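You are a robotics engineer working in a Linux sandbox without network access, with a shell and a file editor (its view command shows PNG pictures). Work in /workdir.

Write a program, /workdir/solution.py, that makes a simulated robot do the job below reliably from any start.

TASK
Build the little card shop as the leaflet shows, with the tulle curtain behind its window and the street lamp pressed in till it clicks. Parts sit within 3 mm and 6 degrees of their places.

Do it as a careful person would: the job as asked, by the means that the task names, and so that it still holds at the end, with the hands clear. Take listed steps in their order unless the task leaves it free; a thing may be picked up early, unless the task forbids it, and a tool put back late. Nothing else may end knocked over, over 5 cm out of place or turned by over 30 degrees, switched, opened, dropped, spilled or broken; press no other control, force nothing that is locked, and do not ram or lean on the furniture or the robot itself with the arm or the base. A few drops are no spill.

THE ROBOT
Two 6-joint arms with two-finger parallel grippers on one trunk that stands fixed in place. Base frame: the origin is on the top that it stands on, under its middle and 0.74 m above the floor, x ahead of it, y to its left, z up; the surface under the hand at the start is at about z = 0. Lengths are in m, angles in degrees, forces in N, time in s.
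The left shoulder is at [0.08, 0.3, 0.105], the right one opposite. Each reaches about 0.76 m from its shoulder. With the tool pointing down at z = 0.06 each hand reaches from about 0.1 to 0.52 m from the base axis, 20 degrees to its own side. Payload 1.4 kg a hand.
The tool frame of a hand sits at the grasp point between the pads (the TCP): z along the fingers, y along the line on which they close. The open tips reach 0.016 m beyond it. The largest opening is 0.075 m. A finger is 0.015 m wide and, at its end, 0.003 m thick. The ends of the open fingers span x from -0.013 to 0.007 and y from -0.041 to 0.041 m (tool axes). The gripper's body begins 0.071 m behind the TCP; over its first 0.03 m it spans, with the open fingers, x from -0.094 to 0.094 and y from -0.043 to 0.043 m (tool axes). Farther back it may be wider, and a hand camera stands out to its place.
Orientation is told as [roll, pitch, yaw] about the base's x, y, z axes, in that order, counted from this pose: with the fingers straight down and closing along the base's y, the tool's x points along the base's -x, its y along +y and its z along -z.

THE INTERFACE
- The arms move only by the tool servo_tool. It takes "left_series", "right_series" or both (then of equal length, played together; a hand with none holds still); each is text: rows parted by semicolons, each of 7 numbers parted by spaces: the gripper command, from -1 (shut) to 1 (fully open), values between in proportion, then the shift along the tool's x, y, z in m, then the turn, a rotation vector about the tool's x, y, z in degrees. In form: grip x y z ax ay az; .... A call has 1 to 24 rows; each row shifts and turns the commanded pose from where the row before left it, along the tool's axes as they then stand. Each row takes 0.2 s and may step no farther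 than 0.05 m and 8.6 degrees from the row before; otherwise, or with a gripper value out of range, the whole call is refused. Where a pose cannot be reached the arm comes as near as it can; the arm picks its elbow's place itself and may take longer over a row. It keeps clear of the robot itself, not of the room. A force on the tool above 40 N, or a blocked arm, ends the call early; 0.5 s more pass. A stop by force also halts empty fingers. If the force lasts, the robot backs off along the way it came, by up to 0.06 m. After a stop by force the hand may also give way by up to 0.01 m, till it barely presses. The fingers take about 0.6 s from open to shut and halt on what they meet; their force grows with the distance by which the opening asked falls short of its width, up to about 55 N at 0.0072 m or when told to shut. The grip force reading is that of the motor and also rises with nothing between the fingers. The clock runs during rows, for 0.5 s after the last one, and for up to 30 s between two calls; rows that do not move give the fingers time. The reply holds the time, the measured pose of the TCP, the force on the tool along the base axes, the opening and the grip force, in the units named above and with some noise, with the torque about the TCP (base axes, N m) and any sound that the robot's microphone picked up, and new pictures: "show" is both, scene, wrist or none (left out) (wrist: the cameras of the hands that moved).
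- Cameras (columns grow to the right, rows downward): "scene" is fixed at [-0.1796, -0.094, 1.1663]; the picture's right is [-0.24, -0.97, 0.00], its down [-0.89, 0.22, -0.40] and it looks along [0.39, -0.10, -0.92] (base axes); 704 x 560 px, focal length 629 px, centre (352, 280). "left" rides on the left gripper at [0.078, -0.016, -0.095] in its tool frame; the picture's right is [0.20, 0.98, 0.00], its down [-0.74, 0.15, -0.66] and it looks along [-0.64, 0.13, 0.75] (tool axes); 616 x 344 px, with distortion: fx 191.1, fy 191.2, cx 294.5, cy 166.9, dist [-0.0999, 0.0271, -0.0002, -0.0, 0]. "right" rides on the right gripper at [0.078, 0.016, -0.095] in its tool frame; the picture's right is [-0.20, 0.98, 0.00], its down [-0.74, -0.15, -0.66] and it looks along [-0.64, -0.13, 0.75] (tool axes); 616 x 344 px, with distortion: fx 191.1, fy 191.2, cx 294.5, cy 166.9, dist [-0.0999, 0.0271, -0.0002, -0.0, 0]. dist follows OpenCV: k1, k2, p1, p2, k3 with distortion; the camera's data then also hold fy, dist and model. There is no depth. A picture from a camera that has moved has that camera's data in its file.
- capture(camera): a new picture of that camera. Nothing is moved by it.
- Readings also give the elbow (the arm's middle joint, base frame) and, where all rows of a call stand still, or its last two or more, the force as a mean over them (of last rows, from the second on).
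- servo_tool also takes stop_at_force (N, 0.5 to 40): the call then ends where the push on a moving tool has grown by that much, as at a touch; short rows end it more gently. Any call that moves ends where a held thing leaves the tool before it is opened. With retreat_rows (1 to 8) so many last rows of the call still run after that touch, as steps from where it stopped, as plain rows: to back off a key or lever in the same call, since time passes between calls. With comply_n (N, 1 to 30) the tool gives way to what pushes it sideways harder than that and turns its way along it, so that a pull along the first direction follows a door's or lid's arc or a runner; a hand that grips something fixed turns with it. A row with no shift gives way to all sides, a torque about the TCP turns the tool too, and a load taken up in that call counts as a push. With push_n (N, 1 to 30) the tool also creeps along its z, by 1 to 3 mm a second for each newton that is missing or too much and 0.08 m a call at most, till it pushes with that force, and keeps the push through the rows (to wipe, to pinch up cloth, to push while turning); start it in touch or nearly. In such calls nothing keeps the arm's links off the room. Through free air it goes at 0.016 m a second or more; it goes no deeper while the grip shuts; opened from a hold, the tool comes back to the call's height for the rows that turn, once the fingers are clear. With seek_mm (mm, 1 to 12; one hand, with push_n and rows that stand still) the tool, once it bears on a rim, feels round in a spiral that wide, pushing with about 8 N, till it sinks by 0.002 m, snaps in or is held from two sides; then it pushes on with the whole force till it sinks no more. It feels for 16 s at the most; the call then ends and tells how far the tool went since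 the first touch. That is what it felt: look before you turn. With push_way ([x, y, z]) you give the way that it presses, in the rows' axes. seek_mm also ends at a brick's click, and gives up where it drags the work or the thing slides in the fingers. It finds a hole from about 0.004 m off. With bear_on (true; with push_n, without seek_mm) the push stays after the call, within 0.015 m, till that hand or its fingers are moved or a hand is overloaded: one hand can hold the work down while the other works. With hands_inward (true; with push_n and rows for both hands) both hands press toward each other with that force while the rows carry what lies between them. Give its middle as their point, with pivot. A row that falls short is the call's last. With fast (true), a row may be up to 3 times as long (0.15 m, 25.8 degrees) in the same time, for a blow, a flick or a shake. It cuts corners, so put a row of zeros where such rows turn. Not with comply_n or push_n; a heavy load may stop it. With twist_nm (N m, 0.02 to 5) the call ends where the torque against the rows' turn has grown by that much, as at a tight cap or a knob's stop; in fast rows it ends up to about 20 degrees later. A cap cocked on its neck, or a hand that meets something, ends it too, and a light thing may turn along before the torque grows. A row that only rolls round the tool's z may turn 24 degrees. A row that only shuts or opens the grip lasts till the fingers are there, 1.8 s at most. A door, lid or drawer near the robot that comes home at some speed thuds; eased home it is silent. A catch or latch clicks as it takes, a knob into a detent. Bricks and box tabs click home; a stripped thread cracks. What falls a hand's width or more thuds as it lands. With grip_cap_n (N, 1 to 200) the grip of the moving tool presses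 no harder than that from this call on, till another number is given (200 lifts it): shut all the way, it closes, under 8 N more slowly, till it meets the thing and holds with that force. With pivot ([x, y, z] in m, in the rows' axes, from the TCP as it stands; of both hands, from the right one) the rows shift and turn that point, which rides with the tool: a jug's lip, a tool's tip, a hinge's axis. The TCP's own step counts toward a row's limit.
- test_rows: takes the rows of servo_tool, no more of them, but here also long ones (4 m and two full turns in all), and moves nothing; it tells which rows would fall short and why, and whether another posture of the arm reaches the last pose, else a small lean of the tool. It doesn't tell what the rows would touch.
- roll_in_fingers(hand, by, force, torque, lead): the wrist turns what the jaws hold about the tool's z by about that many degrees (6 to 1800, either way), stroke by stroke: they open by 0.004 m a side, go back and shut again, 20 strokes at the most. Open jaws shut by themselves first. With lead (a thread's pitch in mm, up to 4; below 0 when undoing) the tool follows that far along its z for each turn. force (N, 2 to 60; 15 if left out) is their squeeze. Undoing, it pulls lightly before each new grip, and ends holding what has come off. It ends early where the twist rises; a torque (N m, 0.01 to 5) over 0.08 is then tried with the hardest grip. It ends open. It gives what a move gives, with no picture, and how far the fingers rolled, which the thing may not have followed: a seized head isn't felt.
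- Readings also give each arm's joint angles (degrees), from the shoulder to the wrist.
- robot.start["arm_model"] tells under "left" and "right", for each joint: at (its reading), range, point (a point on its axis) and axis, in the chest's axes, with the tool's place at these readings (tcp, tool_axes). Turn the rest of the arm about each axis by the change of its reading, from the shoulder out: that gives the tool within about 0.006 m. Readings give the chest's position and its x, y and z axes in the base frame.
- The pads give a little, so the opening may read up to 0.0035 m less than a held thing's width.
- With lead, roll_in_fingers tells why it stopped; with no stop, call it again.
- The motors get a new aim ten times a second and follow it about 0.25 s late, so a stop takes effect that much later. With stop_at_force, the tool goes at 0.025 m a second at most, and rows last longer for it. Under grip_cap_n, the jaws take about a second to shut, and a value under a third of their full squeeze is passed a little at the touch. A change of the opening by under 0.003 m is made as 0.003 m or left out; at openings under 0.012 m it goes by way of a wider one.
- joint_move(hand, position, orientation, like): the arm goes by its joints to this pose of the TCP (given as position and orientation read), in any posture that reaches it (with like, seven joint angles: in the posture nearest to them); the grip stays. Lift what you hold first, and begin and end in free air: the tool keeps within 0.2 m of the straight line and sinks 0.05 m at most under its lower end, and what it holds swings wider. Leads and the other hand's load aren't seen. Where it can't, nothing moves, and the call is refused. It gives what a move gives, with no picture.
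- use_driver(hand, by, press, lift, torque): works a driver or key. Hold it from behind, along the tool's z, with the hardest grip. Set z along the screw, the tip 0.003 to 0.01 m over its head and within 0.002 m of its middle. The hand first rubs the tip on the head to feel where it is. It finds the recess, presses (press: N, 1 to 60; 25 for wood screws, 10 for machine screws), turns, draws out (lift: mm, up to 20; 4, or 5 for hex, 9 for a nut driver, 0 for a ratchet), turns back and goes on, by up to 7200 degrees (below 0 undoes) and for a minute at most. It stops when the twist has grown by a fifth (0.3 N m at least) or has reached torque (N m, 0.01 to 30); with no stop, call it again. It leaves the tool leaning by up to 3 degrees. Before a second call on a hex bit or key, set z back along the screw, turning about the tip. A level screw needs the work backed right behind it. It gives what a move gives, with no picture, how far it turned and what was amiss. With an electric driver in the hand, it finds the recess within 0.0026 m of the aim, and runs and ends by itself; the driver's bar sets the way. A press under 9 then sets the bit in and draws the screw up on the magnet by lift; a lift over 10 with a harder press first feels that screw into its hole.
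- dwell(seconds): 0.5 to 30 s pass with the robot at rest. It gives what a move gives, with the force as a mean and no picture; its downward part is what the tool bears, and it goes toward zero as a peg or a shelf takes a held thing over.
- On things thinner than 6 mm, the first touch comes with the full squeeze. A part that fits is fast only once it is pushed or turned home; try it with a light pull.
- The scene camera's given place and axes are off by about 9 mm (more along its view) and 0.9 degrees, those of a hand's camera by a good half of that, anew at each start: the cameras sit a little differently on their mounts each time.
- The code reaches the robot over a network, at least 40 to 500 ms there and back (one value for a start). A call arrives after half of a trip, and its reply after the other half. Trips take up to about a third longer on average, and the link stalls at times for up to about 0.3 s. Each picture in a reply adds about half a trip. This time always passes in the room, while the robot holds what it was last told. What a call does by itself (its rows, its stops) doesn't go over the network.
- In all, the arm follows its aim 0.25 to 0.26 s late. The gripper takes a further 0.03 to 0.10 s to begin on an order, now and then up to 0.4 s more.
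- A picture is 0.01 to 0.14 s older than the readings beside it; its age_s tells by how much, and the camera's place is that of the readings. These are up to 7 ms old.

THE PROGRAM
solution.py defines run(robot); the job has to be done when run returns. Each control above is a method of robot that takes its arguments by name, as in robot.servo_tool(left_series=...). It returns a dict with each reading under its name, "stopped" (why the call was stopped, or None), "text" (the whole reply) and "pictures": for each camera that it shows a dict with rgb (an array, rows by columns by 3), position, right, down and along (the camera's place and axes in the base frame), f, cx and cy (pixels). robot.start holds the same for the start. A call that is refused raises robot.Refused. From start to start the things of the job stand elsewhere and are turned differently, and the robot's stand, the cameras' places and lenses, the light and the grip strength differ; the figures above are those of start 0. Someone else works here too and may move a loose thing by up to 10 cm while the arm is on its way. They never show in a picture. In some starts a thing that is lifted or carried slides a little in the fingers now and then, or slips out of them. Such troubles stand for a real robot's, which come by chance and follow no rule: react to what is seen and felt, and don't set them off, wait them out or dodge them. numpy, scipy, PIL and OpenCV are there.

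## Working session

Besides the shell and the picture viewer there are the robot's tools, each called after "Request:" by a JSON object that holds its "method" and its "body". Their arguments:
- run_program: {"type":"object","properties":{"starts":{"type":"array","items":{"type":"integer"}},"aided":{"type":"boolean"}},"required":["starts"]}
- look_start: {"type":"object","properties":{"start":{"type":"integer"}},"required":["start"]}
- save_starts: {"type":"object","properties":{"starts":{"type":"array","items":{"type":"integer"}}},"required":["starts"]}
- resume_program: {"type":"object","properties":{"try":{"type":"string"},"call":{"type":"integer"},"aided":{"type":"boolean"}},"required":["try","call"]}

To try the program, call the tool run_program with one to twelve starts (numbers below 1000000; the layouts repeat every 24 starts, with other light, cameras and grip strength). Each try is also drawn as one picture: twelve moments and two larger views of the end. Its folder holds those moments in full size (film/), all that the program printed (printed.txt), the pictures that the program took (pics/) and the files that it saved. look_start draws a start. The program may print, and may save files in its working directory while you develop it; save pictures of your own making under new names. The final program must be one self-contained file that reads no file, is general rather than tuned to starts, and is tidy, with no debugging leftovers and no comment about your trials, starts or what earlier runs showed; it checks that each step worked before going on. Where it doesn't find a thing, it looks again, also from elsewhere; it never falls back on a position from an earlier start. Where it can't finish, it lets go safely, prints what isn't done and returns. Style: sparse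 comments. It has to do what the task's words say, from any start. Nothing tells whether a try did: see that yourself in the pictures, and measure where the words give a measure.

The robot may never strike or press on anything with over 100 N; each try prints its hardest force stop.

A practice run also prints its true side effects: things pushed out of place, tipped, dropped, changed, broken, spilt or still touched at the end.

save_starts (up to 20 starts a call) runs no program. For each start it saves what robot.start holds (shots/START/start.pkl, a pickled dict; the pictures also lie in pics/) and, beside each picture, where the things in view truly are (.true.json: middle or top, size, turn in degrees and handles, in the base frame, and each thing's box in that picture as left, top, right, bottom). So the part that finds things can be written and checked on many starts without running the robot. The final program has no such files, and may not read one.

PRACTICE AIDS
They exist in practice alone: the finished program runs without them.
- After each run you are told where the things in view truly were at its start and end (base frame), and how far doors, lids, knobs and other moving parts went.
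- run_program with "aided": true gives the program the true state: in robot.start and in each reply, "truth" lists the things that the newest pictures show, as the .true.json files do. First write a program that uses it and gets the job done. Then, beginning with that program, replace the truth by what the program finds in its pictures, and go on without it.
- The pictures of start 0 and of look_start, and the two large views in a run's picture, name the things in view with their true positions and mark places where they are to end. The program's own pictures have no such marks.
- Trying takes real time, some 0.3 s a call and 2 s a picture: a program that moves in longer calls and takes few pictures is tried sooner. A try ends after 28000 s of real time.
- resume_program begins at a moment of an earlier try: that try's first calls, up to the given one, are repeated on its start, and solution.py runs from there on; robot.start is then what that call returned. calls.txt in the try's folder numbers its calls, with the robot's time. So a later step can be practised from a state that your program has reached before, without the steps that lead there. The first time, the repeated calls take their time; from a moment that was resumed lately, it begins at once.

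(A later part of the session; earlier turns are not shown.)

```bash
cd /workdir; cat src/a_geom.py src/b_shape.py src/c_parts.py src/d_view.py
```

```text
"""Builds the little card shop with the right arm and its hand camera.

Lengths are in mm and angles in degrees; poses are 4x4 matrices.
"""
import contextlib
import functools
import itertools
import math
import re

import cv2
import numpy as np
from scipy.optimize import least_squares
from scipy.spatial import cKDTree
from scipy.spatial.transform import Rotation


# ---------------------------------------------------------------- poses

EYE = np.eye(4)


def shift(x=0., y=0., z=0.):
    x, y, z = np.broadcast_arrays(x, y, z)
    T = np.tile(np.eye(4), x.shape + (1, 1))
    T[..., :3, 3] = np.stack([x, y, z], -1)
    return T


def turn(axis, angle):
    a = np.radians(angle)
    i, j = {'x': (1, 2), 'y': (2, 0), 'z': (0, 1)}[axis]
    T = np.tile(np.eye(4), np.shape(a) + (1, 1))
    T[..., i, i] = T[..., j, j] = np.cos(a)
    T[..., j, i], T[..., i, j] = np.sin(a), -np.sin(a)
    return T


def frame(v):
    """Pose from a shift and a rotation vector."""
    v = np.asarray(v, float)
    T = shift(v[..., 0], v[..., 1], v[..., 2])
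    R = Rotation.from_rotvec(v[..., 3:].reshape(-1, 3), degrees=True).as_matrix()
    T[..., :3, :3] = R.reshape(v.shape[:-1] + (3, 3))
    return T


def vector(T):
    w = Rotation.from_matrix(T[..., :3, :3].reshape(-1, 3, 3)).as_rotvec(degrees=True)
    return np.concatenate([T[..., :3, 3], w.reshape(T.shape[:-2] + (3,))], -1)


def inv(T):
    U = T.copy()
    U[..., :3, :3] = np.swapaxes(T[..., :3, :3], -1, -2)
    U[..., :3, 3] = -(U[..., :3, :3] @ T[..., :3, 3:])[..., 0]
    return U


def apply(T, X):
    """Points (n, 3) under one pose or a stack of poses."""
    return np.asarray(X, float) @ np.swapaxes(T[..., :3, :3], -1, -2) + T[..., None, :3, 3]


def unit(v):
    return v / (np.linalg.norm(v, axis=-1, keepdims=True) + 1e-12)


def wrap(angle):
    return (angle + 180) % 360 - 180


def yaw_of(T):
    return np.degrees(np.arctan2(T[..., 1, 0], T[..., 0, 0]))


def tilt_of(T):
    return np.degrees(np.arccos(np.clip(T[..., 2, 2], -1, 1)))


def fallen(T):
    return tilt_of(T) > 25


def level(T, z):
    return shift(T[0, 3], T[1, 3], z) @ turn('z', yaw_of(T))


def grid(*axes):
    return np.stack(np.meshgrid(*axes, indexing='ij'), -1).reshape(-1, len(axes)).astype(float)


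def span(reach, step):
    n = round(reach / step)
    return np.arange(-n, n + 1) * step


# ---------------------------------------------------------------- the arm

DOWN = turn('y', 180)
BASE = np.array([60., -300., 0.])
WRIST_TO_TCP = shift(44, 0, 166.3)
LOWEST = np.array([-148, -88, 27, -88, 2, -118.])
HIGHEST = np.array([173, 118, 175, 88, 178, 118.])
MOUNT = np.array([[-.20277, -.73895, -.64252, 76.71], [.97923, -.15286, -.13323, 16.4],
                  [.00023, -.65619, .7546, -93.86], [0, 0, 0, 1]])
MOUNT = frame(vector(MOUNT))


def from_base(T):
    return np.linalg.norm(T[..., :2, 3] - BASE[:2], axis=-1)


class Kinematics:
    """The arm as its motors read it or, given a calibration, as it truly stands.

    A calibration holds six joint offsets, the camera's shift and turn on its mount,
    and the height and lean of the arm's stand.
    """

    def __init__(self, calibration=None):
        self.values = x = np.zeros(15) if calibration is None else calibration
        self.give = 0 if calibration is None else np.array([0, .35, 0, -.48, -.35, 0])
        self.mount = MOUNT @ frame(x[6:12])
        self.stand = shift(*BASE) @ shift(230) @ frame([0, 0, *x[12:], 0]) @ shift(-230)

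    def error(self, q):
        lean = q - 90 * np.eye(6)[4]
        lean[..., 3] = q[..., 1:4].sum(-1) - 180
        return self.values[:6] + self.give * np.sin(np.radians(lean))

    def links(self, q):
        """Frames of the shoulder, elbow, forearm end and TCP."""
        q = np.asarray(q, float)
        q = np.moveaxis(q + self.error(q), -1, 0)
        shoulder = self.stand @ turn('z', q[0]) @ shift(20, 0, 105) @ turn('y', q[1])
        elbow = shoulder @ shift(0, 0, 264) @ turn('y', q[2] - 90)
        forearm = elbow @ shift(245, 0, 60) @ turn('y', q[3] - 90)
        wrist = forearm @ shift(0, 0, -74) @ turn('x', 90 - q[4]) @ turn('z', -q[5]) @ DOWN
        return shoulder, elbow, forearm, wrist @ WRIST_TO_TCP

    def pose(self, q):
        return self.links(q)[-1]

    def joints(self, T):
        """Motor angles for poses of the TCP, NaN where out of reach."""
        W = inv(self.stand) @ T @ inv(WRIST_TO_TCP)
        x, y, z = np.moveaxis(W[..., :3, 3], -1, 0)
        swing = np.degrees(np.arctan2(y, x))
        M = turn('z', -swing) @ W @ DOWN
        pitch = np.arctan2(M[..., 0, 2], M[..., 2, 2])
        out, up = np.hypot(x, y) - 20 + 74 * np.sin(pitch), z - 105 + 74 * np.cos(pitch)
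        a, b = 264, math.hypot(245, 60)
        cos = (out ** 2 + up ** 2 - a * a - b * b) / (2 * a * b)
        bend = np.arccos(np.where(np.abs(cos) < 1.01, cos.clip(-1, 1), np.nan))
        q2 = np.degrees(np.arctan2(out, up) - np.arctan2(b * np.sin(bend), a + b * np.cos(bend)))
        q3 = np.degrees(bend + math.atan2(60, 245))
        q = np.stack([swing, q2, q3, np.degrees(pitch) + 180 - q2 - q3,
                      90 + np.degrees(np.arcsin(np.clip(M[..., 1, 2], -1, 1))),
                      -np.degrees(np.arctan2(M[..., 1, 0], M[..., 1, 1]))], -1)
        return q - self.error(q - self.values[:6])

    def room(self, q):
        """Degrees left to the nearest joint limit."""
        low = LOWEST + np.maximum(-self.values[:6] - 2, 0)
        high = HIGHEST - np.maximum(self.values[:6] - 2, 0)
        return np.nan_to_num(np.minimum(q - low, high - q).min(-1), nan=-99)

    def jacobian(self, q, point):
        """Motion, in its own axes, of a frame fixed to the tool, per degree of each joint."""
        return vector(inv(self.pose(q) @ point) @ self.pose(q + .01 * np.eye(6)) @ point).T / .01


MOTORS = Kinematics()


# ---------------------------------------------------------------- shapes

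def box(x0, x1, y0, y1, z0, z1):
    return np.array([oblong(x0, x1, y0, y1, z) for z in (z0, z1)])


def oblong(x0, x1, y0, y1, z):
    return np.array([(x0, y0, z), (x1, y0, z), (x1, y1, z), (x0, y1, z)], float)


def circle(r, z, x=0., y=0., sides=24):
    a = np.arange(sides) * 2 * np.pi / sides
    return np.stack([x + r * np.cos(a), y + r * np.sin(a), z + 0 * a], -1)


def lathe(*profile):
    return np.array([circle(r, z) for r, z in profile])


def upright(outline, y):
    return np.array([(x, y, z) for x, z in outline], float)


def panel(outline, thickness=3.):
    return np.array([upright(outline, y) for y in (thickness / 2, -thickness / 2)])


class Shape:
    """Solids lofted through convex rings, and marks (closed outlines) on their faces."""

    def __init__(self, lofts, marks=(), step=1.5):
        edges, self.pieces, self.lofts, self.marks = [], [], lofts, marks
        for rings in lofts:
            beside = np.roll(rings, -1, 1)
            sides = unit(np.cross(beside[1:] - rings[:-1], rings[1:] - beside[:-1]))
            axis = unit(np.cross(rings[0] - rings[0].mean(0), beside[0] - rings[0]).sum(0))
            cap = np.tile(axis, (1, rings.shape[1], 1))
            faces = np.concatenate([-cap, sides, cap])
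            edges.append(np.concatenate([rings, beside, faces[:-1], faces[1:]], -1))
            edges.append(np.concatenate([rings[:-1], rings[1:], np.roll(sides, 1, 1), sides], -1))
            for low, high, n in zip(rings, rings[1:], sides):
                if (high[0] - low[0]) @ axis > .01:
                    n, corners = np.vstack([n, -axis, axis]), np.vstack([low, high])
                    middle = corners.mean(0)
                    self.pieces.append((n, (corners @ n.T).max(0), middle,
                                        np.linalg.norm(corners - middle, axis=1).max()))
        for outline, normal in marks:
            n = np.tile(normal, (len(outline), 1))
            edges.append(np.hstack([outline, np.roll(outline, -1, 0), n, n]))
        marked = sum(len(outline) for outline, _ in marks)
        a, b, n1, n2 = np.split(np.vstack([e.reshape(-1, 12) for e in edges]), 4, 1)
        sharp = ((n1 * n2).sum(1) < .8) | (np.arange(len(a)) >= len(a) - marked)
        length = np.linalg.norm(b - a, axis=1)
        count = np.ceil(length / step).astype(int)
        k = np.repeat(np.arange(len(a)), count)
        t = np.concatenate([(np.arange(c) + .5) / max(c, 1) for c in count])
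        self.points = a[k] + (b - a)[k] * t[:, None]
        self.along = (b - a)[k] / count[k, None]
        self.normals, self.sharp = np.stack([n1[k], n2[k]]), sharp[k]
        self.corners = np.vstack([rings.reshape(-1, 3) for rings in lofts])
        self.low, self.high = self.corners.min(0), self.corners.max(0)
        solid = np.vstack([self.corners, self.points[k < len(a) - marked]])
        self.hull = solid[np.unique(np.round(solid / 4), axis=0, return_index=True)[1]]

    def depth(self, eye, X, grow):
        """How far along the sight lines from the eye to X the shape is met, as a share of them."""
        ray = X - eye
        length = np.linalg.norm(ray, axis=1)
        ray, met = ray / length[:, None], length.copy()
        for n, d, middle, radius in self.pieces:
            ahead = np.clip(ray @ (middle - eye), 0, length)
            k = np.flatnonzero(np.linalg.norm(eye + ray * ahead[:, None] - middle, axis=1)
                               < radius + 2 * abs(grow))
            rate = ray[k] @ n.T + 1e-12
            t = (d + grow - n @ eye) / rate
            enter = np.where(rate < 0, t, 0).max(1)
            met[k] = np.where(enter < np.minimum(np.where(rate > 0, t, 1e9).min(1), met[k]), enter, met[k])
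        return met / length

    def hides(self, eye, X, grow):
        return self.depth(eye, X, grow) < 1

    def distance(self, X, limit=30.):
        out = np.full(X.shape[:-1], limit, float)
        near = ((X > self.low - limit) & (X < self.high + limit)).all(-1)
        if near.any():
            X = X[near].T
            out[near] = np.min([(n @ X - d[:, None]).max(0) for n, d, _, _ in self.pieces], 0)
        return np.minimum(out, limit)


def joined(placed):
    """One shape from (shape, pose) pairs."""
    if len(placed) == 1:
        return placed[0][0]
    return Shape([apply(T, rings) for shape, T in placed for rings in shape.lofts],
                 [(apply(T, outline), T[:3, :3] @ n) for shape, T in placed for outline, n in shape.marks], step=3)


def separation(shape, poses, obstacles):
    """Least distance between a shape at each of the poses and the (shape, pose) obstacles."""
    out = np.full(len(poses), 30.)
    for other, T in obstacles:
        local = inv(T) @ poses
        corners = apply(local, shape.corners)
        near = np.flatnonzero(((corners.max(1) > other.low - 30) & (corners.min(1) < other.high + 30)).all(1))
        for k in (near[i:i + 40] for i in range(0, len(near), 40)):
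            out[k] = np.min([out[k], other.distance(apply(local[k], shape.hull)).min(1),
                             shape.distance(apply(inv(local[k]), other.hull)).min(1)], 0)
    return out


# ---------------------------------------------------------------- the kit

FLOOR, POST_TOP, RAIL_TOP, RACK_FLOOR, RIDGE, LANTERN = 16., 101., 18., 6., 46., 63.
UP = (0, 0, 1)
POSTS = list(itertools.product((-72, 72), (-22, 62)))
SOCKETS = [oblong(-53.5, -14.5, 23.5, 44.5, FLOOR), oblong(-7.5, 59.5, -10, -6, FLOOR),
           oblong(-58.5, -17.5, -41, -37, FLOOR), circle(11.5, FLOOR, 26, 14),
           circle(10.5, FLOOR, 6, -58), circle(10.5, FLOOR, 46, -58), circle(9.5, FLOOR, -80, -60)]


def rectangle(x0, x1, z0, z1):
    return [(x0, z0), (x1, z0), (x1, z1), (x0, z1)]


def arch(radius, centre, x=0.):
    a = np.linspace(0, np.pi, 13)
    return [(x - radius, 0), (x + radius, 0), *zip(x + radius * np.cos(a), centre + radius * np.sin(a))]


def card(width, height, *openings):
    return Shape([panel(rectangle(-width / 2, width / 2, 0, height))],
                 [(upright(m, side * 1.5), (0, side, 0)) for m in openings for side in (1, -1)], step=2)


PLINTH = Shape([box(-100, 100, -80, 80, 0, FLOOR)]
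               + [box(x - 7, x + 7, y - 7, y + 7, FLOOR, POST_TOP) for x, y in POSTS],
               [(outline, UP) for outline in SOCKETS], step=3)
RACK = Shape([box(-88, 88, -130, 130, 0, RACK_FLOOR)]
             + [box(-80, 80, y - 8, y + 8, RACK_FLOOR, RAIL_TOP) for y in span(112, 56)],
             [(oblong(-80, 80, y - 2, y + 2, RAIL_TOP), UP) for y in span(112, 56)], step=4)
REAR_WALL, SIDE_WALL, SIGN = card(137, 84), card(77, 84), card(56, 36)
FRONT_WALL = card(137, 84, arch(16, 45, -38), rectangle(-4, 56, 14, 68))
CURTAIN = card(66, 78, rectangle(-28, 28, 14, 69))
GATE = Shape([panel(arch(20, 48))])
CARDS = CURTAIN, GATE, SIGN
COUNTER = Shape([box(-19, 19, -10, 10, 0, 34)])
CHIMNEY = Shape([box(-9, 9, -9, 9, 0, 34)])
DRESS_FORM = Shape([lathe((11, 0), (11, 7), (2.5, 10), (2.5, 19.5), (13, 19.5), (11.3, 30), (7.2, 42),
                          (9.7, 54), (9.5, 60.6), (2.5, 64), (2.5, 70))])
LAMP = Shape([lathe((9, 0), (9, 12), (3.8, 16.7), (3.8, 55.3), (6.6, 55.3), (7.4, 68.3), (8.7, 68.3), (.3, 76))])
POT = Shape([lathe((10, 0), (10, 14), (11.7, 18), (11.7, 23), (9.7, 28)), lathe((.3, 31.7), (.3, 32))])
ROOF = Shape([np.array([oblong(-85, 85, -55, 55, 0), oblong(-85, 85, -55, 55, 6),
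                        oblong(-56, 56, -18, 18, 30)]), box(-52, 52, -15, 15, 30, RIDGE)],
             [(oblong(-44.5, 12.5, -2, 2, RIDGE), UP), (oblong(25.5, 44.5, -9.5, 9.5, RIDGE), UP)], step=2)

# What the hand keeps out of: the leaflets, the scene camera's pole and the arm's own foot.
ROOM = Shape([np.array([oblong(x, 700, -1000, 500, z) for x, z in ((515, 0), (515, 60), (640, 280))]),
              box(-60, 55, -55, 55, 0, 500)], step=20)
ARM_FOOT = Shape([lathe((42, 0), (42, 150)) + BASE, box(-40, 40, -102, 102, 0, 8) + BASE], step=8)
UPPER_ARM = Shape([box(-26, 26, -26, 26, 40, 290)], step=20)
CAMERA = Shape([box(-10, 100, -5, 38, -140, -85)], step=8)


@functools.cache
def hand_shape(gap):
    """The fingers at an opening and the gripper's body, in the tool's frame."""
    sections = [(-70, -92, 23), (-60, -84, 23), (-48, -68, 23), (-25, -41, 12.5), (-11, -26, 7.5), (15, -7, 3)]
    fingers = [np.array([oblong(back, 6, *sorted([side * gap / 2, side * (gap / 2 + thick)]), z)
                         for z, back, thick in sections]) for side in (1, -1)]
    return Shape(fingers + [box(-96, 6, -44, 44, -101, -69), box(-80, -10, -35, 35, -200, -101)], step=3)


# Shade, redness and blueness (logarithms, against the bare table), then the spread of each.
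RED, BRICK = (-1.2, 1, .25, .5, .3, .2), (-1.05, .42, -.25, .3, .15, .25)
SLATE, BLACK = (-.85, .1, .1, .2, .07, .07), (-1.45, .08, .03, .45, .12, .15)
IRON, GLOW = (-1.6, -.03, 0, .5, .1, .15), (-.15, .02, -.35, .3, .08, .15)
CLAY, ROSE = (-1.05, .5, -.45, .3, .15, .35), (-1.05, .4, .26, .6, .22, .13)
GREY, PALE = (-.5, -.01, .19, .35, .05, .05), (0, -.05, .16, .2, .05, .05)
PINK, GREEN = (-.47, .2, .11, .2, .12, .07), (-.43, -.1, -.03, .2, .12, .07)
< truncated lines 358-384 >
FALLEN = {COUNTER: ([ON_END, ON_FACE], [22, 26, 17, 12]), CHIMNEY: ([ON_END], [22, 26, 17, 12]),
          POT: ([turn('y', 85), ON_HEAD], [20, 17, 12]), DRESS_FORM: ([turn('y', 95)], [56]), LAMP: ([ON_END], [66])}


def attitudes(shape):
    """The ways in which a shape rests with its middle over the origin, upright first."""
    out = [EYE]
    for R in FALLEN.get(shape, [[]])[0]:
        corners = apply(R, shape.corners)
        out.append(shift(*-(corners.min(0) + corners.max(0))[:2] / 2, -corners[:, 2].min()) @ R)
    return out


def jams(shape, side):
    """Poses of a card that has one corner in its slot and rides on the rim with the other."""
    out, lean = grid(range(1, 17, 2), span(12, 2)).T
    half = shape.high[0]
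    return (shift(z=4) @ turn('x', lean) @ shift(side * (half - out), 0, -4)
            @ turn('y', side * np.degrees(np.arctan2(8, 2 * half - out))) @ shift(-side * half))


class Thing:
    """Something that rests on the table, on another thing or in the hand; turns: its symmetry."""

    def __init__(self, name, shape, turns=1):
        self.name, self.shape, self.turns, self.round = name, shape, turns, turns > 4
        self.base, self.local, self.dropped = None, None, False

    @property
    def pose(self):
        return self.local if self.base is None else self.base.pose @ self.local

    @property
    def middle(self):
        return apply(self.pose, [(self.shape.low + self.shape.high) / 2])[0]

    def put(self, pose, base=None):
        self.base, self.local = base, pose if base is None else inv(base.pose) @ pose


class Site:
    """A place for a part: where it enters its host (None: the table), and how far it goes in."""

    def __init__(self, host, mouth, depth, attitude=EYE):
        self.host, self.mouth, self.depth, self.attitude = host, mouth, depth, attitude
        self.local = shift(*mouth) @ shift(z=-depth) @ attitude

    @property
    def pose(self):
        return self.local if self.host is None else self.host.pose @ self.local

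    def turned(self, angle):
        return Site(self.host, self.mouth, self.depth, self.attitude @ turn('z', angle))


class Part(Thing):
    """A piece of the kit; holds: the (x, z) at which it may be gripped, best first.

    A card is noted as upright in its slot; sway tells how far its top leans out of that.
    """

    def __init__(self, name, shape, turns, home, holds, slot=None):
        super().__init__(name, shape, turns)
        self.home, self.holds, self.slot = home, np.array(holds), slot
        self.seated, self.settings, self.failures, self.sway, self.bias = False, 0, [], 0, 0

    @property
    def play(self):
        """By how much the fingers open wider than the part to pick it up."""
        return max(20, 2 * abs(self.sway) + 9)

    @property
    def depth(self):
        """How deep it sits in what carries it."""
        return next((site.depth for site in (self.home, self.slot) if site and site.host is self.base), 0)


def kit(plinth, rack):
    """The parts in the leaflet's order."""
    def floor(x, y):
        return Site(plinth, (x, y, FLOOR), 8)

    def grooves(x, y, yaw=0):
        return Site(plinth, (x, y, POST_TOP), POST_TOP - FLOOR, turn('z', yaw))

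    def slot(x, y):
        return Site(rack, (x, y, RAIL_TOP), RAIL_TOP - RACK_FLOOR)
    roof = Part('roof', ROOF, 1, Site(plinth, (0, 20, POST_TOP), 6), grid([0, 15, -15], [47]))
    side = grid([0, 10, -10], [70, 77])
    front = [(-17, 76), (0, 80), (-17, 67), (-17, 58), (-32, 76), (20, 80)]
    return [
        Part('counter', COUNTER, 2, floor(-34, 34), grid([0, 7], [31, 36])),
        Part('dress form', DRESS_FORM, 24, floor(26, 14), [(0, 54), (0, 63)]),
        Part('curtain', CURTAIN, 2, floor(26, -8), grid([18, -18], [77]), slot(40, -112)),
        Part('rear wall', REAR_WALL, 2, grooves(0, 62), grid([0, 20, -20], [66, 76, 56]), slot(0, 112)),
        Part('left wall', SIDE_WALL, 2, grooves(-72, 20, 90), side, slot(-40, 0)),
        Part('right wall', SIDE_WALL, 2, grooves(72, 20, 90), side, slot(40, -56)),
        Part('gate', GATE, 2, floor(-38, -39), [(0, 60)], slot(-50, -112)),
        Part('front wall', FRONT_WALL, 1, grooves(0, -22), front, slot(0, 56)),
        Part('left pot', POT, 24, floor(6, -58), [(0, 27)]),
        Part('right pot', POT, 24, floor(46, -58), [(0, 27)]),
        Part('lamp', LAMP, 24, floor(-80, -60), [(0, 23), (0, LANTERN)]),
        roof,
        Part('chimney', CHIMNEY, 4, Site(roof, (35, 0, RIDGE), 8), grid([0], [28, 33])),
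        Part('sign', SIGN, 2, Site(roof, (-16, 0, RIDGE), 8), grid([0, 10, -10], [31, 34]), slot(-45, -56)),
    ]


# ---------------------------------------------------------------- pictures

def sample(image, uv):
    flat = uv.reshape(-1, 2).astype(np.float32)
    rows = np.pad(flat, ((0, 1024 - len(flat) % 1024), (0, 0))).reshape(-1, 1024, 2)
    out = cv2.remap(image, rows, None, cv2.INTER_LINEAR, borderMode=cv2.BORDER_REPLICATE)
    return out.reshape((-1,) + image.shape[2:])[:len(flat)].reshape(uv.shape[:-1] + image.shape[2:])


def steepest(image):
    return np.percentile(np.hypot(*np.gradient(image)), 99.5) + 1e-3


class View:
    """One picture of the hand camera."""

    def __init__(self, picture, gap, model):
        self.rgb = picture['rgb'].astype(np.float32)
        self.grey = self.rgb.mean(2)
        self.light = (self.rgb / 255) ** 2.2
        self.sharpness = steepest(self.grey) / steepest(cv2.GaussianBlur(self.grey, (0, 0), 1.5))
        self.focal = np.array([picture['f'], picture.get('fy', picture['f'])])
        self.centre = np.array([picture['cx'], picture['cy']])
        self.dist = np.asarray(picture.get('dist', np.zeros(5)))
        told = shift(*np.asarray(picture['position']) * 1000)
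        told[:3, :3] = np.transpose([picture['right'], picture['down'], picture['along']])
        self.q = MOTORS.joints(frame(vector(told)) @ inv(MOUNT))
        self.gap, self.board, self.tints, self.fields = gap, None, None, {}
        self.place(model)

    def place(self, model):
        self.shoulder, *_, self.hand = model.links(self.q)
        self.camera = self.hand @ model.mount
        self.fingers = hand_shape(round(self.gap)), self.hand

    def warp(self, xy):
        k1, k2, p1, p2, k3 = self.dist
        x, y = xy[..., 0], xy[..., 1]
        r = np.minimum(x * x + y * y, 6)
        gain = 1 + r * (k1 + r * (k2 + r * k3))
        return np.stack([x * gain + 2 * p1 * x * y + p2 * (r + 2 * x * x),
                         y * gain + 2 * p2 * x * y + p1 * (r + 2 * y * y)], -1)

    def pixel(self, X):
        """Pixels of points in the camera's frame."""
        xy = np.clip(X[..., :2] / np.maximum(X[..., 2:], 1e-3), -9, 9)
        return np.where(X[..., 2:] > 5, self.warp(xy) * self.focal + self.centre, -99)

    def ray(self, uv):
        xy = seen = (uv - self.centre) / self.focal
        for _ in range(15):
            xy = xy + .8 * (seen - self.warp(xy))
        return np.concatenate([xy, np.ones_like(xy[..., :1])], -1)

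    def inside(self, uv, border=3):
        return ((uv > border) & (uv < np.array(self.grey.shape[::-1]) - 1 - border)).all(-1)

    def on_plane(self, uv, z):
        d = self.ray(uv) @ self.camera[:3, :3].T
        return self.camera[:3, 3] + d * (z - self.camera[2, 3]) / np.minimum(d[..., 2:], -1e-3)

    def hidden(self, X, screens, grow=1.):
        """Which of the world points X lie behind one of the (shape, pose) screens."""
        out = np.zeros(len(X), bool)
        for shape, T in screens:
            local = apply(inv(T), np.vstack([self.camera[:3, 3], X]))
            out |= shape.hides(local[0], local[1:], grow)
        return out

    def outline(self, shape, T, screens=()):
        """Points on the edges of a shape that can be seen from here, and their directions."""
        eye = (inv(T) @ self.camera)[:3, 3]
        front = ((eye - shape.points) * shape.normals).sum(-1) > 0
        k = np.flatnonzero((front[0] != front[1]) | (front[0] & shape.sharp))
        k = k[self.inside(self.pixel(apply(inv(self.camera) @ T, shape.points[k])))]
        k = k[~shape.hides(eye, shape.points[k], -.1)]
        k = k[~self.hidden(apply(T, shape.points[k]), screens)]
        return shape.points[k], shape.along[k]

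    def project_edges(self, T, points, along):
        """Pixel, normal and length in the picture of each piece of edge."""
        T = inv(self.camera) @ T
        uv = self.pixel(apply(T, points))
        way = self.pixel(apply(T, points + along)) - uv
        return uv, unit(way[..., ::-1] * [1, -1]), np.linalg.norm(way, axis=-1)

    def edge_field(self, blur):
        """Each pixel's edge as a vector at twice its angle, of length 1 on a clear edge's crest."""
        if blur not in self.fields:
            gy, gx = np.gradient(cv2.GaussianBlur(self.light ** .4, (0, 0), blur), axis=(0, 1))
            crest = cv2.dilate((gx * gx + gy * gy).sum(2), np.ones((2 * round(2 * blur) + 1,) * 2))
            field = np.dstack([(gx * gx - gy * gy).sum(2), 2 * (gx * gy).sum(2)])
            self.fields[blur] = field / (crest + (.025 / blur) ** 2)[..., None]
        return self.fields[blur]

    def find_edges(self, uv, normal, reach):
        """Offset along each normal of the likeliest edge, and its contrast from 0 to 1."""
        steps = np.arange(-reach - 1.5, reach + 1.6, .5)
        line = uv[:, None] + normal[:, None] * steps[:, None]
        side = normal[:, None, ::-1] * [.7, -.7]
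        light = sum(sample(self.light, line + k * side) for k in (-1, 0, 1)) / 3
        light = (light[:, :-2] + 2 * light[:, 1:-1] + light[:, 2:]) / 4
        scale = (light.mean(1, keepdims=True) + .01) ** .6
        slope = np.linalg.norm((light[:, 2:] - light[:, :-2]) / scale, axis=2)
        a, b, c, at = slope[:, :-2], slope[:, 1:-1], slope[:, 2:], steps[3:-3]
        contrast = np.where((b >= a) & (b > c), b * b / (b * b + (.05 * self.sharpness) ** 2), 0)
        best = (contrast * np.exp(-(at / reach) ** 2)).argmax(1)
        a, b, c, contrast = (x[np.arange(len(uv)), best] for x in (a, b, c, contrast))
        return at[best] + .25 * np.clip((c - a) / (2 * b - a - c + 1e-9), -1, 1), contrast


def score_poses(shape, T, poses, sights, blur=.7):
    """How well a shape's outline, as it shows at T, lies on edges at each of the poses near T."""
    score, total = np.zeros(len(poses)), 5.
    for view, carrier, screens in sights:
        points, along = view.outline(shape, carrier @ T, screens)
        k = slice(None, None, len(points) // 150 + 1)
        uv, normal, length = view.project_edges(carrier @ poses, points[k], along[k] * k.step)
        (a, b), (x, y) = np.moveaxis(sample(view.edge_field(blur), uv), -1, 0), np.moveaxis(normal, -1, 0)
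        length = np.median(length, 0)
        score += (a * (x * x - y * y) + 2 * b * x * y).clip(-.2) @ length
        total += length.sum()
    return score / total


def align(shape, T, sights, prior, spread, reaches=(4, 2.5, 1.5), about=np.eye(4)):
    """Fits a shape's pose to edges in pictures.

    Each sight is (view, carrier, screens), with the shape at carrier @ T. The fit is drawn
    toward the pose prior by the spread of the six coordinates of the shape's frame about.
    Gives the pose and the share of the outline that lies on an edge.
    """
    nudges, support = frame(.05 * np.eye(6)), 0.
    for reach in reaches:
        rows = []
        for view, carrier, screens in sights:
            points, along = view.outline(shape, carrier @ T, screens)
            if len(points):
                uv, normal, length = view.project_edges(carrier @ T, points, along)
                moved = view.pixel(apply(inv(view.camera) @ carrier @ T @ nudges, points))
                rows.append(np.c_[((moved - uv) * normal).sum(-1).T / .05,
                                  np.transpose(view.find_edges(uv, normal, reach)), length])
        if not rows:
            return T, 0.
        rows = np.vstack(rows)
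        J, (offset, contrast, length) = rows[:, :6], rows[:, 6:].T
        off = vector(inv(prior @ about) @ T @ about)
        P = (vector(inv(prior @ about) @ T @ nudges @ about) - off).T / .05 / np.reshape(spread, (6, 1))
        step = np.zeros(6)
        for scale in np.array([1, .6, .4, .3, .3]) * reach:
            weight = contrast * length / (1 + ((offset - J @ step) / scale) ** 2) ** 2
            step = np.linalg.solve(J.T * weight @ J + P.T @ P, J.T * weight @ offset - P.T @ (off / spread))
        T = T @ frame(step)
        support = (contrast * (np.abs(offset - J @ step) < .7)) @ length / (length.sum() + 5)
    return T, support


def fit(shape, T, sights, ranges, spread, blur=.7, about=np.eye(4)):
    """Tries all offsets from T that the six ranges make in the frame about, and aligns the best."""
    offsets = grid(*ranges)
    poses = T @ about @ frame(offsets) @ inv(about)
    best = poses[(score_poses(shape, T, poses, sights, blur) - 1e-6 * np.abs(offsets).sum(1)).argmax()]
    return align(shape, best, sights, T, spread, (2 + 1.5 * blur, 2, 1.5), about)


class Imprint:
    """The edges that a part shows in the hand, as points in the tool's frame."""

    def __init__(self, view, shape, local, screens):
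        field = view.edge_field(.7)
        uv = np.argwhere(np.linalg.norm(field, axis=2) > .45)[:, ::-1]
        uv = uv[view.inside(uv)]
        camera = inv(view.hand @ local) @ view.camera
        share = shape.depth(camera[:3, 3], apply(camera, view.ray(uv) * 400), .6)
        X = apply(view.camera, view.ray(uv) * 400 * share[:, None])
        k = np.flatnonzero(share < 1)
        k = k[~view.hidden(X[k], screens, 1.5)]
        k = k[::len(k) // 400 + 1]
        self.points, self.edges = apply(inv(view.hand), X[k]), field[uv[k, 1], uv[k, 0]]

    def follow(self, view, screens):
        """The part's motion in the tool's frame: it slides mostly downward, and turns between the pads."""
        k = ~view.hidden(apply(view.hand, self.points), screens, 3)
        down = unit(-view.hand[2, :3] * [1, 0, 1])
        ways = np.array([np.cross([0, 1, 0], down), down, (0, 0, 0)])

        def score(slides, blur):
            motions = shift(*(slides @ ways).T) @ turn('y', slides[:, 2])
            seen = sample(view.edge_field(blur), view.pixel(apply(inv(view.camera) @ view.hand @ motions, self.points[k])))
            match = (seen * self.edges[k]).sum((1, 2)) / ((self.edges[k] ** 2).sum() + 25)
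            return match - np.linalg.norm(slides * [.012, .004, .004], axis=1), motions
        if k.sum() < 30:
            return EYE
        slides = grid(span(4, 1), range(-3, 13), span(8, 1))
        slides = slides[score(slides, 1.)[0].argmax()] + grid(*[span(1, .25)] * 3)
        (scores, motions), (still, _) = score(slides, .7), score(np.zeros((1, 3)), .7)
        self.dbg = still[0], scores.max(), slides[scores.argmax()]
        if scores.max() < still[0] + .1:
            return EYE
        self.points = apply(motions[scores.argmax()], self.points)
        return motions[scores.argmax()]
```

```bash
cd /workdir; sed -n 66,102p src/c_parts.py; cat src/e_board.py src/e_search.py src/f_calib.py
```

```text
RED, BRICK = (-1.2, 1, .25, .5, .3, .2), (-1.05, .42, -.25, .3, .15, .25)
SLATE, BLACK = (-.85, .1, .1, .2, .07, .07), (-1.45, .08, .03, .45, .12, .15)
IRON, GLOW = (-1.6, -.03, 0, .5, .1, .15), (-.15, .02, -.35, .3, .08, .15)
CLAY, ROSE = (-1.05, .5, -.45, .3, .15, .35), (-1.05, .4, .26, .6, .22, .13)
GREY, PALE = (-.5, -.01, .19, .35, .05, .05), (0, -.05, .16, .2, .05, .05)
PINK, GREEN = (-.47, .2, .11, .2, .12, .07), (-.43, -.1, -.03, .2, .12, .07)
BRASS, SOOT = (-.1, .28, 0, .4, .2, .15), (-1.3, .1, 0, .8, .1, .3)
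WOOD, HOLE = (-.35, .15, -.2, .25, .07, .13), (-1.7, .1, .2, .6, .17, .1)


def dots(colour, xs, ys, zs):
    return [(point, colour) for point in grid(xs, ys, zs)]


PAINT = {
    PLINTH: dots(PALE, [-40, -15, 26, 75], [-68], [FLOOR]),
    RACK: dots(WOOD, [-80, 80], [-84, -28, 28, 84], [RACK_FLOOR]),
    REAR_WALL: dots(PINK, [-55, -20, 20, 55], [0], [54]),
    SIDE_WALL: dots(GREEN, [-20, 20], [0], [54]),
    COUNTER: dots(RED, [-15, 0, 15], [0], [10, 32]),
    CHIMNEY: dots(BRICK, [0], [0], [6, 16]) + dots(SLATE, [0], [0], [33]),
    DRESS_FORM: dots(BLACK, [0], [0], [4, 25, 42, 56]),
    LAMP: dots(IRON, [0], [0], [6, 25, 42]) + dots(GLOW, [0], [0], [61]),
    POT: dots(CLAY, [0], [0], [4, 14]) + dots(ROSE, [0], [0], [28]),
    ROOF: (dots(GREY, [-45, -30, 0, 18], [-9, 9], [RIDGE]) + dots(HOLE, [35], [0], [RIDGE])
           + dots(PALE, [-70, 0, 70], [-40, 40], [15])),
}
# What tells the top from the bottom of a block.
TOP_MARKS = {COUNTER: (grid([0], [-10, 10], [15.4, 26.2]), BRASS), CHIMNEY: ([(0, 0, 34)], SOOT)}


# For parts that may fall over: how they come to lie, and at what heights they are gripped then.
ON_END, ON_FACE, ON_HEAD = turn('y', 90), turn('x', 90), turn('y', 180)
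FALLEN = {COUNTER: ([ON_END, ON_FACE], [22, 26, 17, 12]), CHIMNEY: ([ON_END], [22, 26, 17, 12]),
          POT: ([turn('y', 85), ON_HEAD], [20, 17, 12]), DRESS_FORM: ([turn('y', 95)], [56]), LAMP: ([ON_END], [66])}




# ---------------------------------------------------------------- the plinth's chequered floor

def centre_corners(image, uv, arms):
    """Moves pixels to where the image is point-symmetric; also tells which came to be so."""
    maps = np.dstack([image, *np.gradient(image)[::-1]])
    for _ in range(5):
        a, b = sample(maps, uv[:, None] + arms), sample(maps, uv[:, None] - arms)
        odd, J = (a - b)[..., :1], (a - b)[..., 1:]
        Jt = np.swapaxes(J, 1, 2)
        uv = uv - np.clip(np.linalg.solve(Jt @ J + 1e-6 * np.eye(2), Jt @ odd)[..., 0], -1, 1)
    return uv, (a + b)[..., 0], odd[..., 0].std(1) < .25 * (a + b)[..., 0].std(1)


def chequer_corners(view):
    smooth = cv2.GaussianBlur(np.log(view.grey + 20), (0, 0), 1.2)
    gy, gx = np.gradient(smooth)
    gxy, gxx = np.gradient(gx)
    saddle = gxy * gxy - gxx * np.gradient(gy, axis=0)
    peak = (saddle == cv2.dilate(saddle, np.ones((5, 5)))) & (saddle > 2e-4)
    uv = np.argwhere(peak)[:, ::-1].astype(float)
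    uv, _, ok = centre_corners(smooth, uv[view.inside(uv, 4)], circle(2.6, 0, sides=16)[:8, :2])
    return np.delete(uv[ok], cKDTree(uv[ok]).query_pairs(2, output_type='ndarray')[:, 1], 0)


def tile_corners(view, T):
    """The floor's corners that show clearly near where the pose T puts them."""
    points = grid(span(90, 10), np.arange(-10, 71, 10), [FLOOR])
    arms = grid(span(3.5, 1.4) + .7, [.7, 2.1, 3.5], [0])
    arms = arms[np.abs(arms[:, 0]) < 4]
    near = [view.pixel(apply(T, (points[:, None] + k * arms).reshape(-1, 3))) for k in (1, -1)]
    uv, values, ok = centre_corners(view.grey, view.pixel(apply(T, points)),
                                    (near[0] - near[1]).reshape(len(points), -1, 2) / 2)
    pattern = unit(np.tanh(arms[:, 0] / 1.5) * np.tanh(arms[:, 1] / 1.5))
    match = unit(values - values.mean(1, keepdims=True)) @ pattern
    ok &= (match * (-1) ** (points[:, :2].sum(1) / 10) < -.8) & (values.std(1) > 8)
    ok &= view.inside(uv, 5)
    return uv[ok], points[ok]


def grow_lattice(view, uv):
    """The largest 10 mm lattice among the corners: its pixels, points and pose in the camera."""
    P = view.on_plane(uv, FLOOR)[:, :2] @ [1, 1j]
    near = np.abs(P - complex(*view.camera[:2, 3])) < 400
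    uv, P = uv[near], P[near]
    if len(P) < 12:
        return None
    flat = np.c_[P.real, P.imag]
    arms = (P[cKDTree(flat).query(flat, 5)[1][:, 1:]] - P[:, None]) / 10
    square = (np.abs((arms ** 4).mean(1)) / (np.abs(arms) ** 4).mean(1) - np.abs(arms.mean(1))
              - np.abs(np.log(np.abs(arms))).mean(1))
    rays, best = view.ray(uv)[:, :2], (11, None)
    for seed in np.argsort(-square)[:5]:
        cell = 10 * np.abs(arms[seed]).mean() * np.exp(1j * np.angle((arms[seed] ** 4).mean()) / 4)
        ij = np.c_[((P - P[seed]) / cell).real, ((P - P[seed]) / cell).imag]
        for radius in (1.6, 2.5, 3.5, 5, 7, 10, 20):
            index = np.round(ij)
            ok = (np.abs(ij - index).max(1) < .25) & (np.hypot(*index.T) < radius)
            H = cv2.findHomography(rays[ok], index[ok], cv2.RANSAC, .2)[0] if ok.sum() > 5 else None
            if H is None:
                break
            ij = cv2.perspectiveTransform(rays[None], H)[0]
        else:
            ok &= np.abs(ij - index).max(1) < .12
            if ok.sum() > best[0]:
                T = shift(*flat[seed]) @ turn('z', np.angle(cell, deg=True))
                best = ok.sum(), (uv[ok], np.c_[index[ok] * 10, np.full(ok.sum(), FLOOR)],
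                                  inv(view.camera) @ T)
    return best[1]


def floor_kind(x, y):
    """0 dark tile, 1 white tile, 2 paving, 3 socket, 4 beside the plinth."""
    kind = np.where(y > -20, (x // 10 + y // 10) % 2, 2)
    for outline in SOCKETS:
        (x0, y0, _), (x1, y1, _) = outline.min(0), outline.max(0)
        kind[(x > x0) & (x < x1) & (y > y0) & (y < y1)] = 3
    return np.where((np.abs(x) > 100) | (np.abs(y) > 80), 4, kind)


def rank_placements(view, T, points, screens):
    """Scores for the ways in which the plinth can lie on the lattice T, and their poses."""
    cells = grid(np.arange(-235, 240, 10), np.arange(-235, 240, 10), [FLOOR])
    uv = view.pixel(apply(T, cells))
    seen = view.inside(uv, 1) & ~view.hidden(apply(view.camera @ T, cells), screens)
    colour = np.log(sample(cv2.GaussianBlur(view.rgb, (0, 0), .8), uv) + 3).reshape(48, 48, 3)
    i, j = (points[:, :2] // 10 + 24).astype(int).T
    around = np.stack([colour[i - a, j - b] for a in (0, 1) for b in (0, 1)], 1)
    dark, white = np.median(np.sort(around, 1)[:, 1:3], 0)
    shade = (colour - white).mean(2) / (dark - white).mean()
    warmth = (colour - white) @ [1, 0, -1]
    kinds = [(1, .25, -.1, .12), (.05, .22, 0, .06), (.2, .22, -.06, .06), (1.5, .4, 0, .2),
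             (.3, .3, .25, .1)]
    fit = np.log([np.exp(-((shade - a) / b) ** 2 / 2 - ((warmth - c) / d) ** 2 / 2) / (b * d) + 1.5
                  for a, b, c, d in kinds]) * seen.reshape(48, 48)
    fit -= fit.max(0) / 2
    for a, b in itertools.product((0, 1), repeat=2):
        fit[2:, i - a, j - b] -= 1
    kind = floor_kind(*grid(np.arange(-115, 120, 10), np.arange(-95, 100, 10)).T).reshape(24, 20)
    scores, poses = [], []
    for quarter in range(4):
        plan = np.rot90(kind, quarter)
        score = sum(cv2.matchTemplate(np.float32(f), np.float32(plan == k), cv2.TM_CCORR)
                    for k, f in enumerate(fit))
        xy = (grid(*map(range, score.shape)) + np.array(plan.shape) / 2 - 24) * 10
        scores.append(score.ravel())
        poses.append(shift(*xy.T) @ turn('z', 90 * quarter))
    return np.concatenate(scores), np.concatenate(poses)


def read_floor(view, screens, expected=None):
    """The plinth's pose in the camera's frame and its covariance, or None."""
    lattice = grow_lattice(view, chequer_corners(view))
    if lattice is None:
        return None
    uv, points, T = lattice

    def solve():
        return least_squares(lambda v: (view.pixel(apply(T @ frame(v), points)) - uv).ravel(),
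                             np.zeros(6), loss='cauchy', f_scale=.3)
    for _ in range(2):
        T = T @ frame(solve().x)
    scores, poses = rank_placements(view, T, points, screens)
    if expected is not None:
        off = vector(inv(expected) @ view.camera @ T @ poses)
        scores[(np.hypot(off[:, 0], off[:, 1]) < 5) & (np.abs(off[:, 5]) < 6)] += 45
    second, first = np.argsort(scores)[-2:]
    view.dbg = len(uv), scores[first], scores[first] - scores[second]
    if scores[first] - scores[second] < 25:
        return None
    T = T @ poses[first]
    for _ in range(2):
        uv, points = tile_corners(view, T)
        if len(uv) < 10:
            return None
        fit = solve()
        T = T @ frame(fit.x)
    view.dbg += len(uv), np.median(np.abs(fit.fun)) * 100
    if np.median(np.abs(fit.fun)) > .3:
        return None
    return T, np.linalg.inv(fit.jac.T @ fit.jac + 1e-6 * np.eye(6)) * .2 ** 2


# ---------------------------------------------------------------- searching the table

CELL = 3
TABLE = grid(range(-180, 480, CELL), range(-900, 90, CELL), [0]).reshape(220, 330, 3)


def tints(view):
    """Each pixel's shade, redness and blueness against the bare table; NaN on the hand itself."""
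    hand = np.zeros(view.grey.shape, np.uint8)
    for rings in view.fingers[0].lofts:
        for piece in zip(rings, rings[1:]):
            X = apply(inv(view.camera) @ view.hand, np.linspace(*piece, 6).reshape(-1, 3))
            if X[:, 2].min() > 5:
                cv2.fillConvexPoly(hand, cv2.convexHull(view.pixel(X).astype(np.int32)), 1)
    hand = cv2.dilate(hand, np.ones((9, 9))) > 0
    colour = np.where(hand[..., None], np.nan, np.log(view.rgb + 10))
    uv = view.pixel(apply(inv(view.camera), TABLE[60:210:4, 80:280:4].reshape(-1, 3)))
    mat = sample(colour, uv[view.inside(uv)])
    mat = mat[mat[:, 0] - mat[:, 2] > .12]
    if len(mat) < 20:
        return colour * np.nan
    mat = np.median(mat[mat[:, 1] >= np.median(mat[:, 1]) - .3], 0)
    return (colour - mat) @ np.float32([[0, 1, 0], [1, -1, -1], [0, 0, 1]])


def likeness(views, X, colour):
    """How well, from 0 to 1, the pictures agree that the points X have a colour."""
    votes, total = 0., .5
    for view in views:
        if view.tints is None:
            view.tints = tints(view)
        local = apply(inv(view.camera), X.reshape(-1, 3))
        uv = view.pixel(local)
        k = view.inside(uv)
        vote = np.full(len(uv), np.nan)
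        vote[k] = np.exp(-(((sample(view.tints, uv[k]) - colour[:3]) / colour[3:]) ** 2).sum(1) / 4)
        weight = np.isfinite(vote) / (1 + (np.linalg.norm(local, axis=1) / 400) ** 4)
        votes, total = votes + np.nan_to_num(vote) * weight, total + weight
    return (votes / total).reshape(X.shape[:-1]).astype(np.float32)


def colour_peaks(paint, views, yaws, allowed, count):
    """The likeliest poses on the table for a thing with coloured points, and their scores."""
    maps = {}
    scores = np.zeros((len(yaws),) + TABLE.shape[:2], np.float32)
    for point, colour in paint:
        key = round(point[2]), colour
        if key not in maps:
            maps[key] = np.log(likeness(views, TABLE + [0, 0, point[2]], colour) + .08)
        for score, (x, y, _) in zip(scores, apply(turn('z', yaws), [point])[:, 0] / CELL):
            score += cv2.warpAffine(maps[key], np.float32([[1, 0, -y], [0, 1, -x]]), score.shape[::-1],
                                    borderValue=-2.5)
    best, peaks = np.exp(scores.max(0) / len(paint)) * allowed, []
    for _ in range(count):
        i, j = np.unravel_index(best.argmax(), best.shape)
        peaks.append((best[i, j], shift(*TABLE[i, j]) @ turn('z', yaws[scores[:, i, j].argmax()])))
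        best[np.linalg.norm(TABLE - TABLE[i, j], axis=2) < 25] = 0
    return peaks


# ---------------------------------------------------------------- calibration

JOINT_PLAY = np.array([.12, .04, .04, .04, .05, .06])
USUAL = np.r_[np.zeros(14), -.9]
SPREAD = np.array([.01, 1, 1, 2.5, 2.5, 2.5, 3, 3, 10, .5, .5, .5, 1, .3, .5])


def floor_covariance(view, model):
    """How far the plinth as seen may lie from where the joint readings put it."""
    J = model.jacobian(view.q, model.mount @ view.board[0]) * JOINT_PLAY
    return view.board[1] + J @ J.T + np.diag([.2, .2, .2, .03, .03, .03]) ** 2


def calibrate(model, views):
    """Fits the arm to pictures of the plinth at rest; also gives each picture's misfit."""
    q, seen = np.array([v.q for v in views]), np.array([v.board[0] for v in views])
    white = np.linalg.inv(np.linalg.cholesky([floor_covariance(v, model) for v in views]))
    start = level(model.pose(q[-1]) @ model.mount @ seen[-1], 0)

    def misfit(x):
        arm = Kinematics(x[:15])
        plinth = start @ shift(*x[15:17]) @ turn('z', x[17])
        return (white @ vector(inv(arm.pose(q) @ arm.mount @ seen) @ plinth)[..., None]).ravel()
    x = least_squares(lambda x: np.r_[misfit(x), (x[:15] - USUAL) / SPREAD],
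                      np.r_[model.values, 0, 0, 0], loss='soft_l1', f_scale=2).x
    return Kinematics(x[:15]), np.sqrt((misfit(x).reshape(-1, 6) ** 2).mean(1))
```

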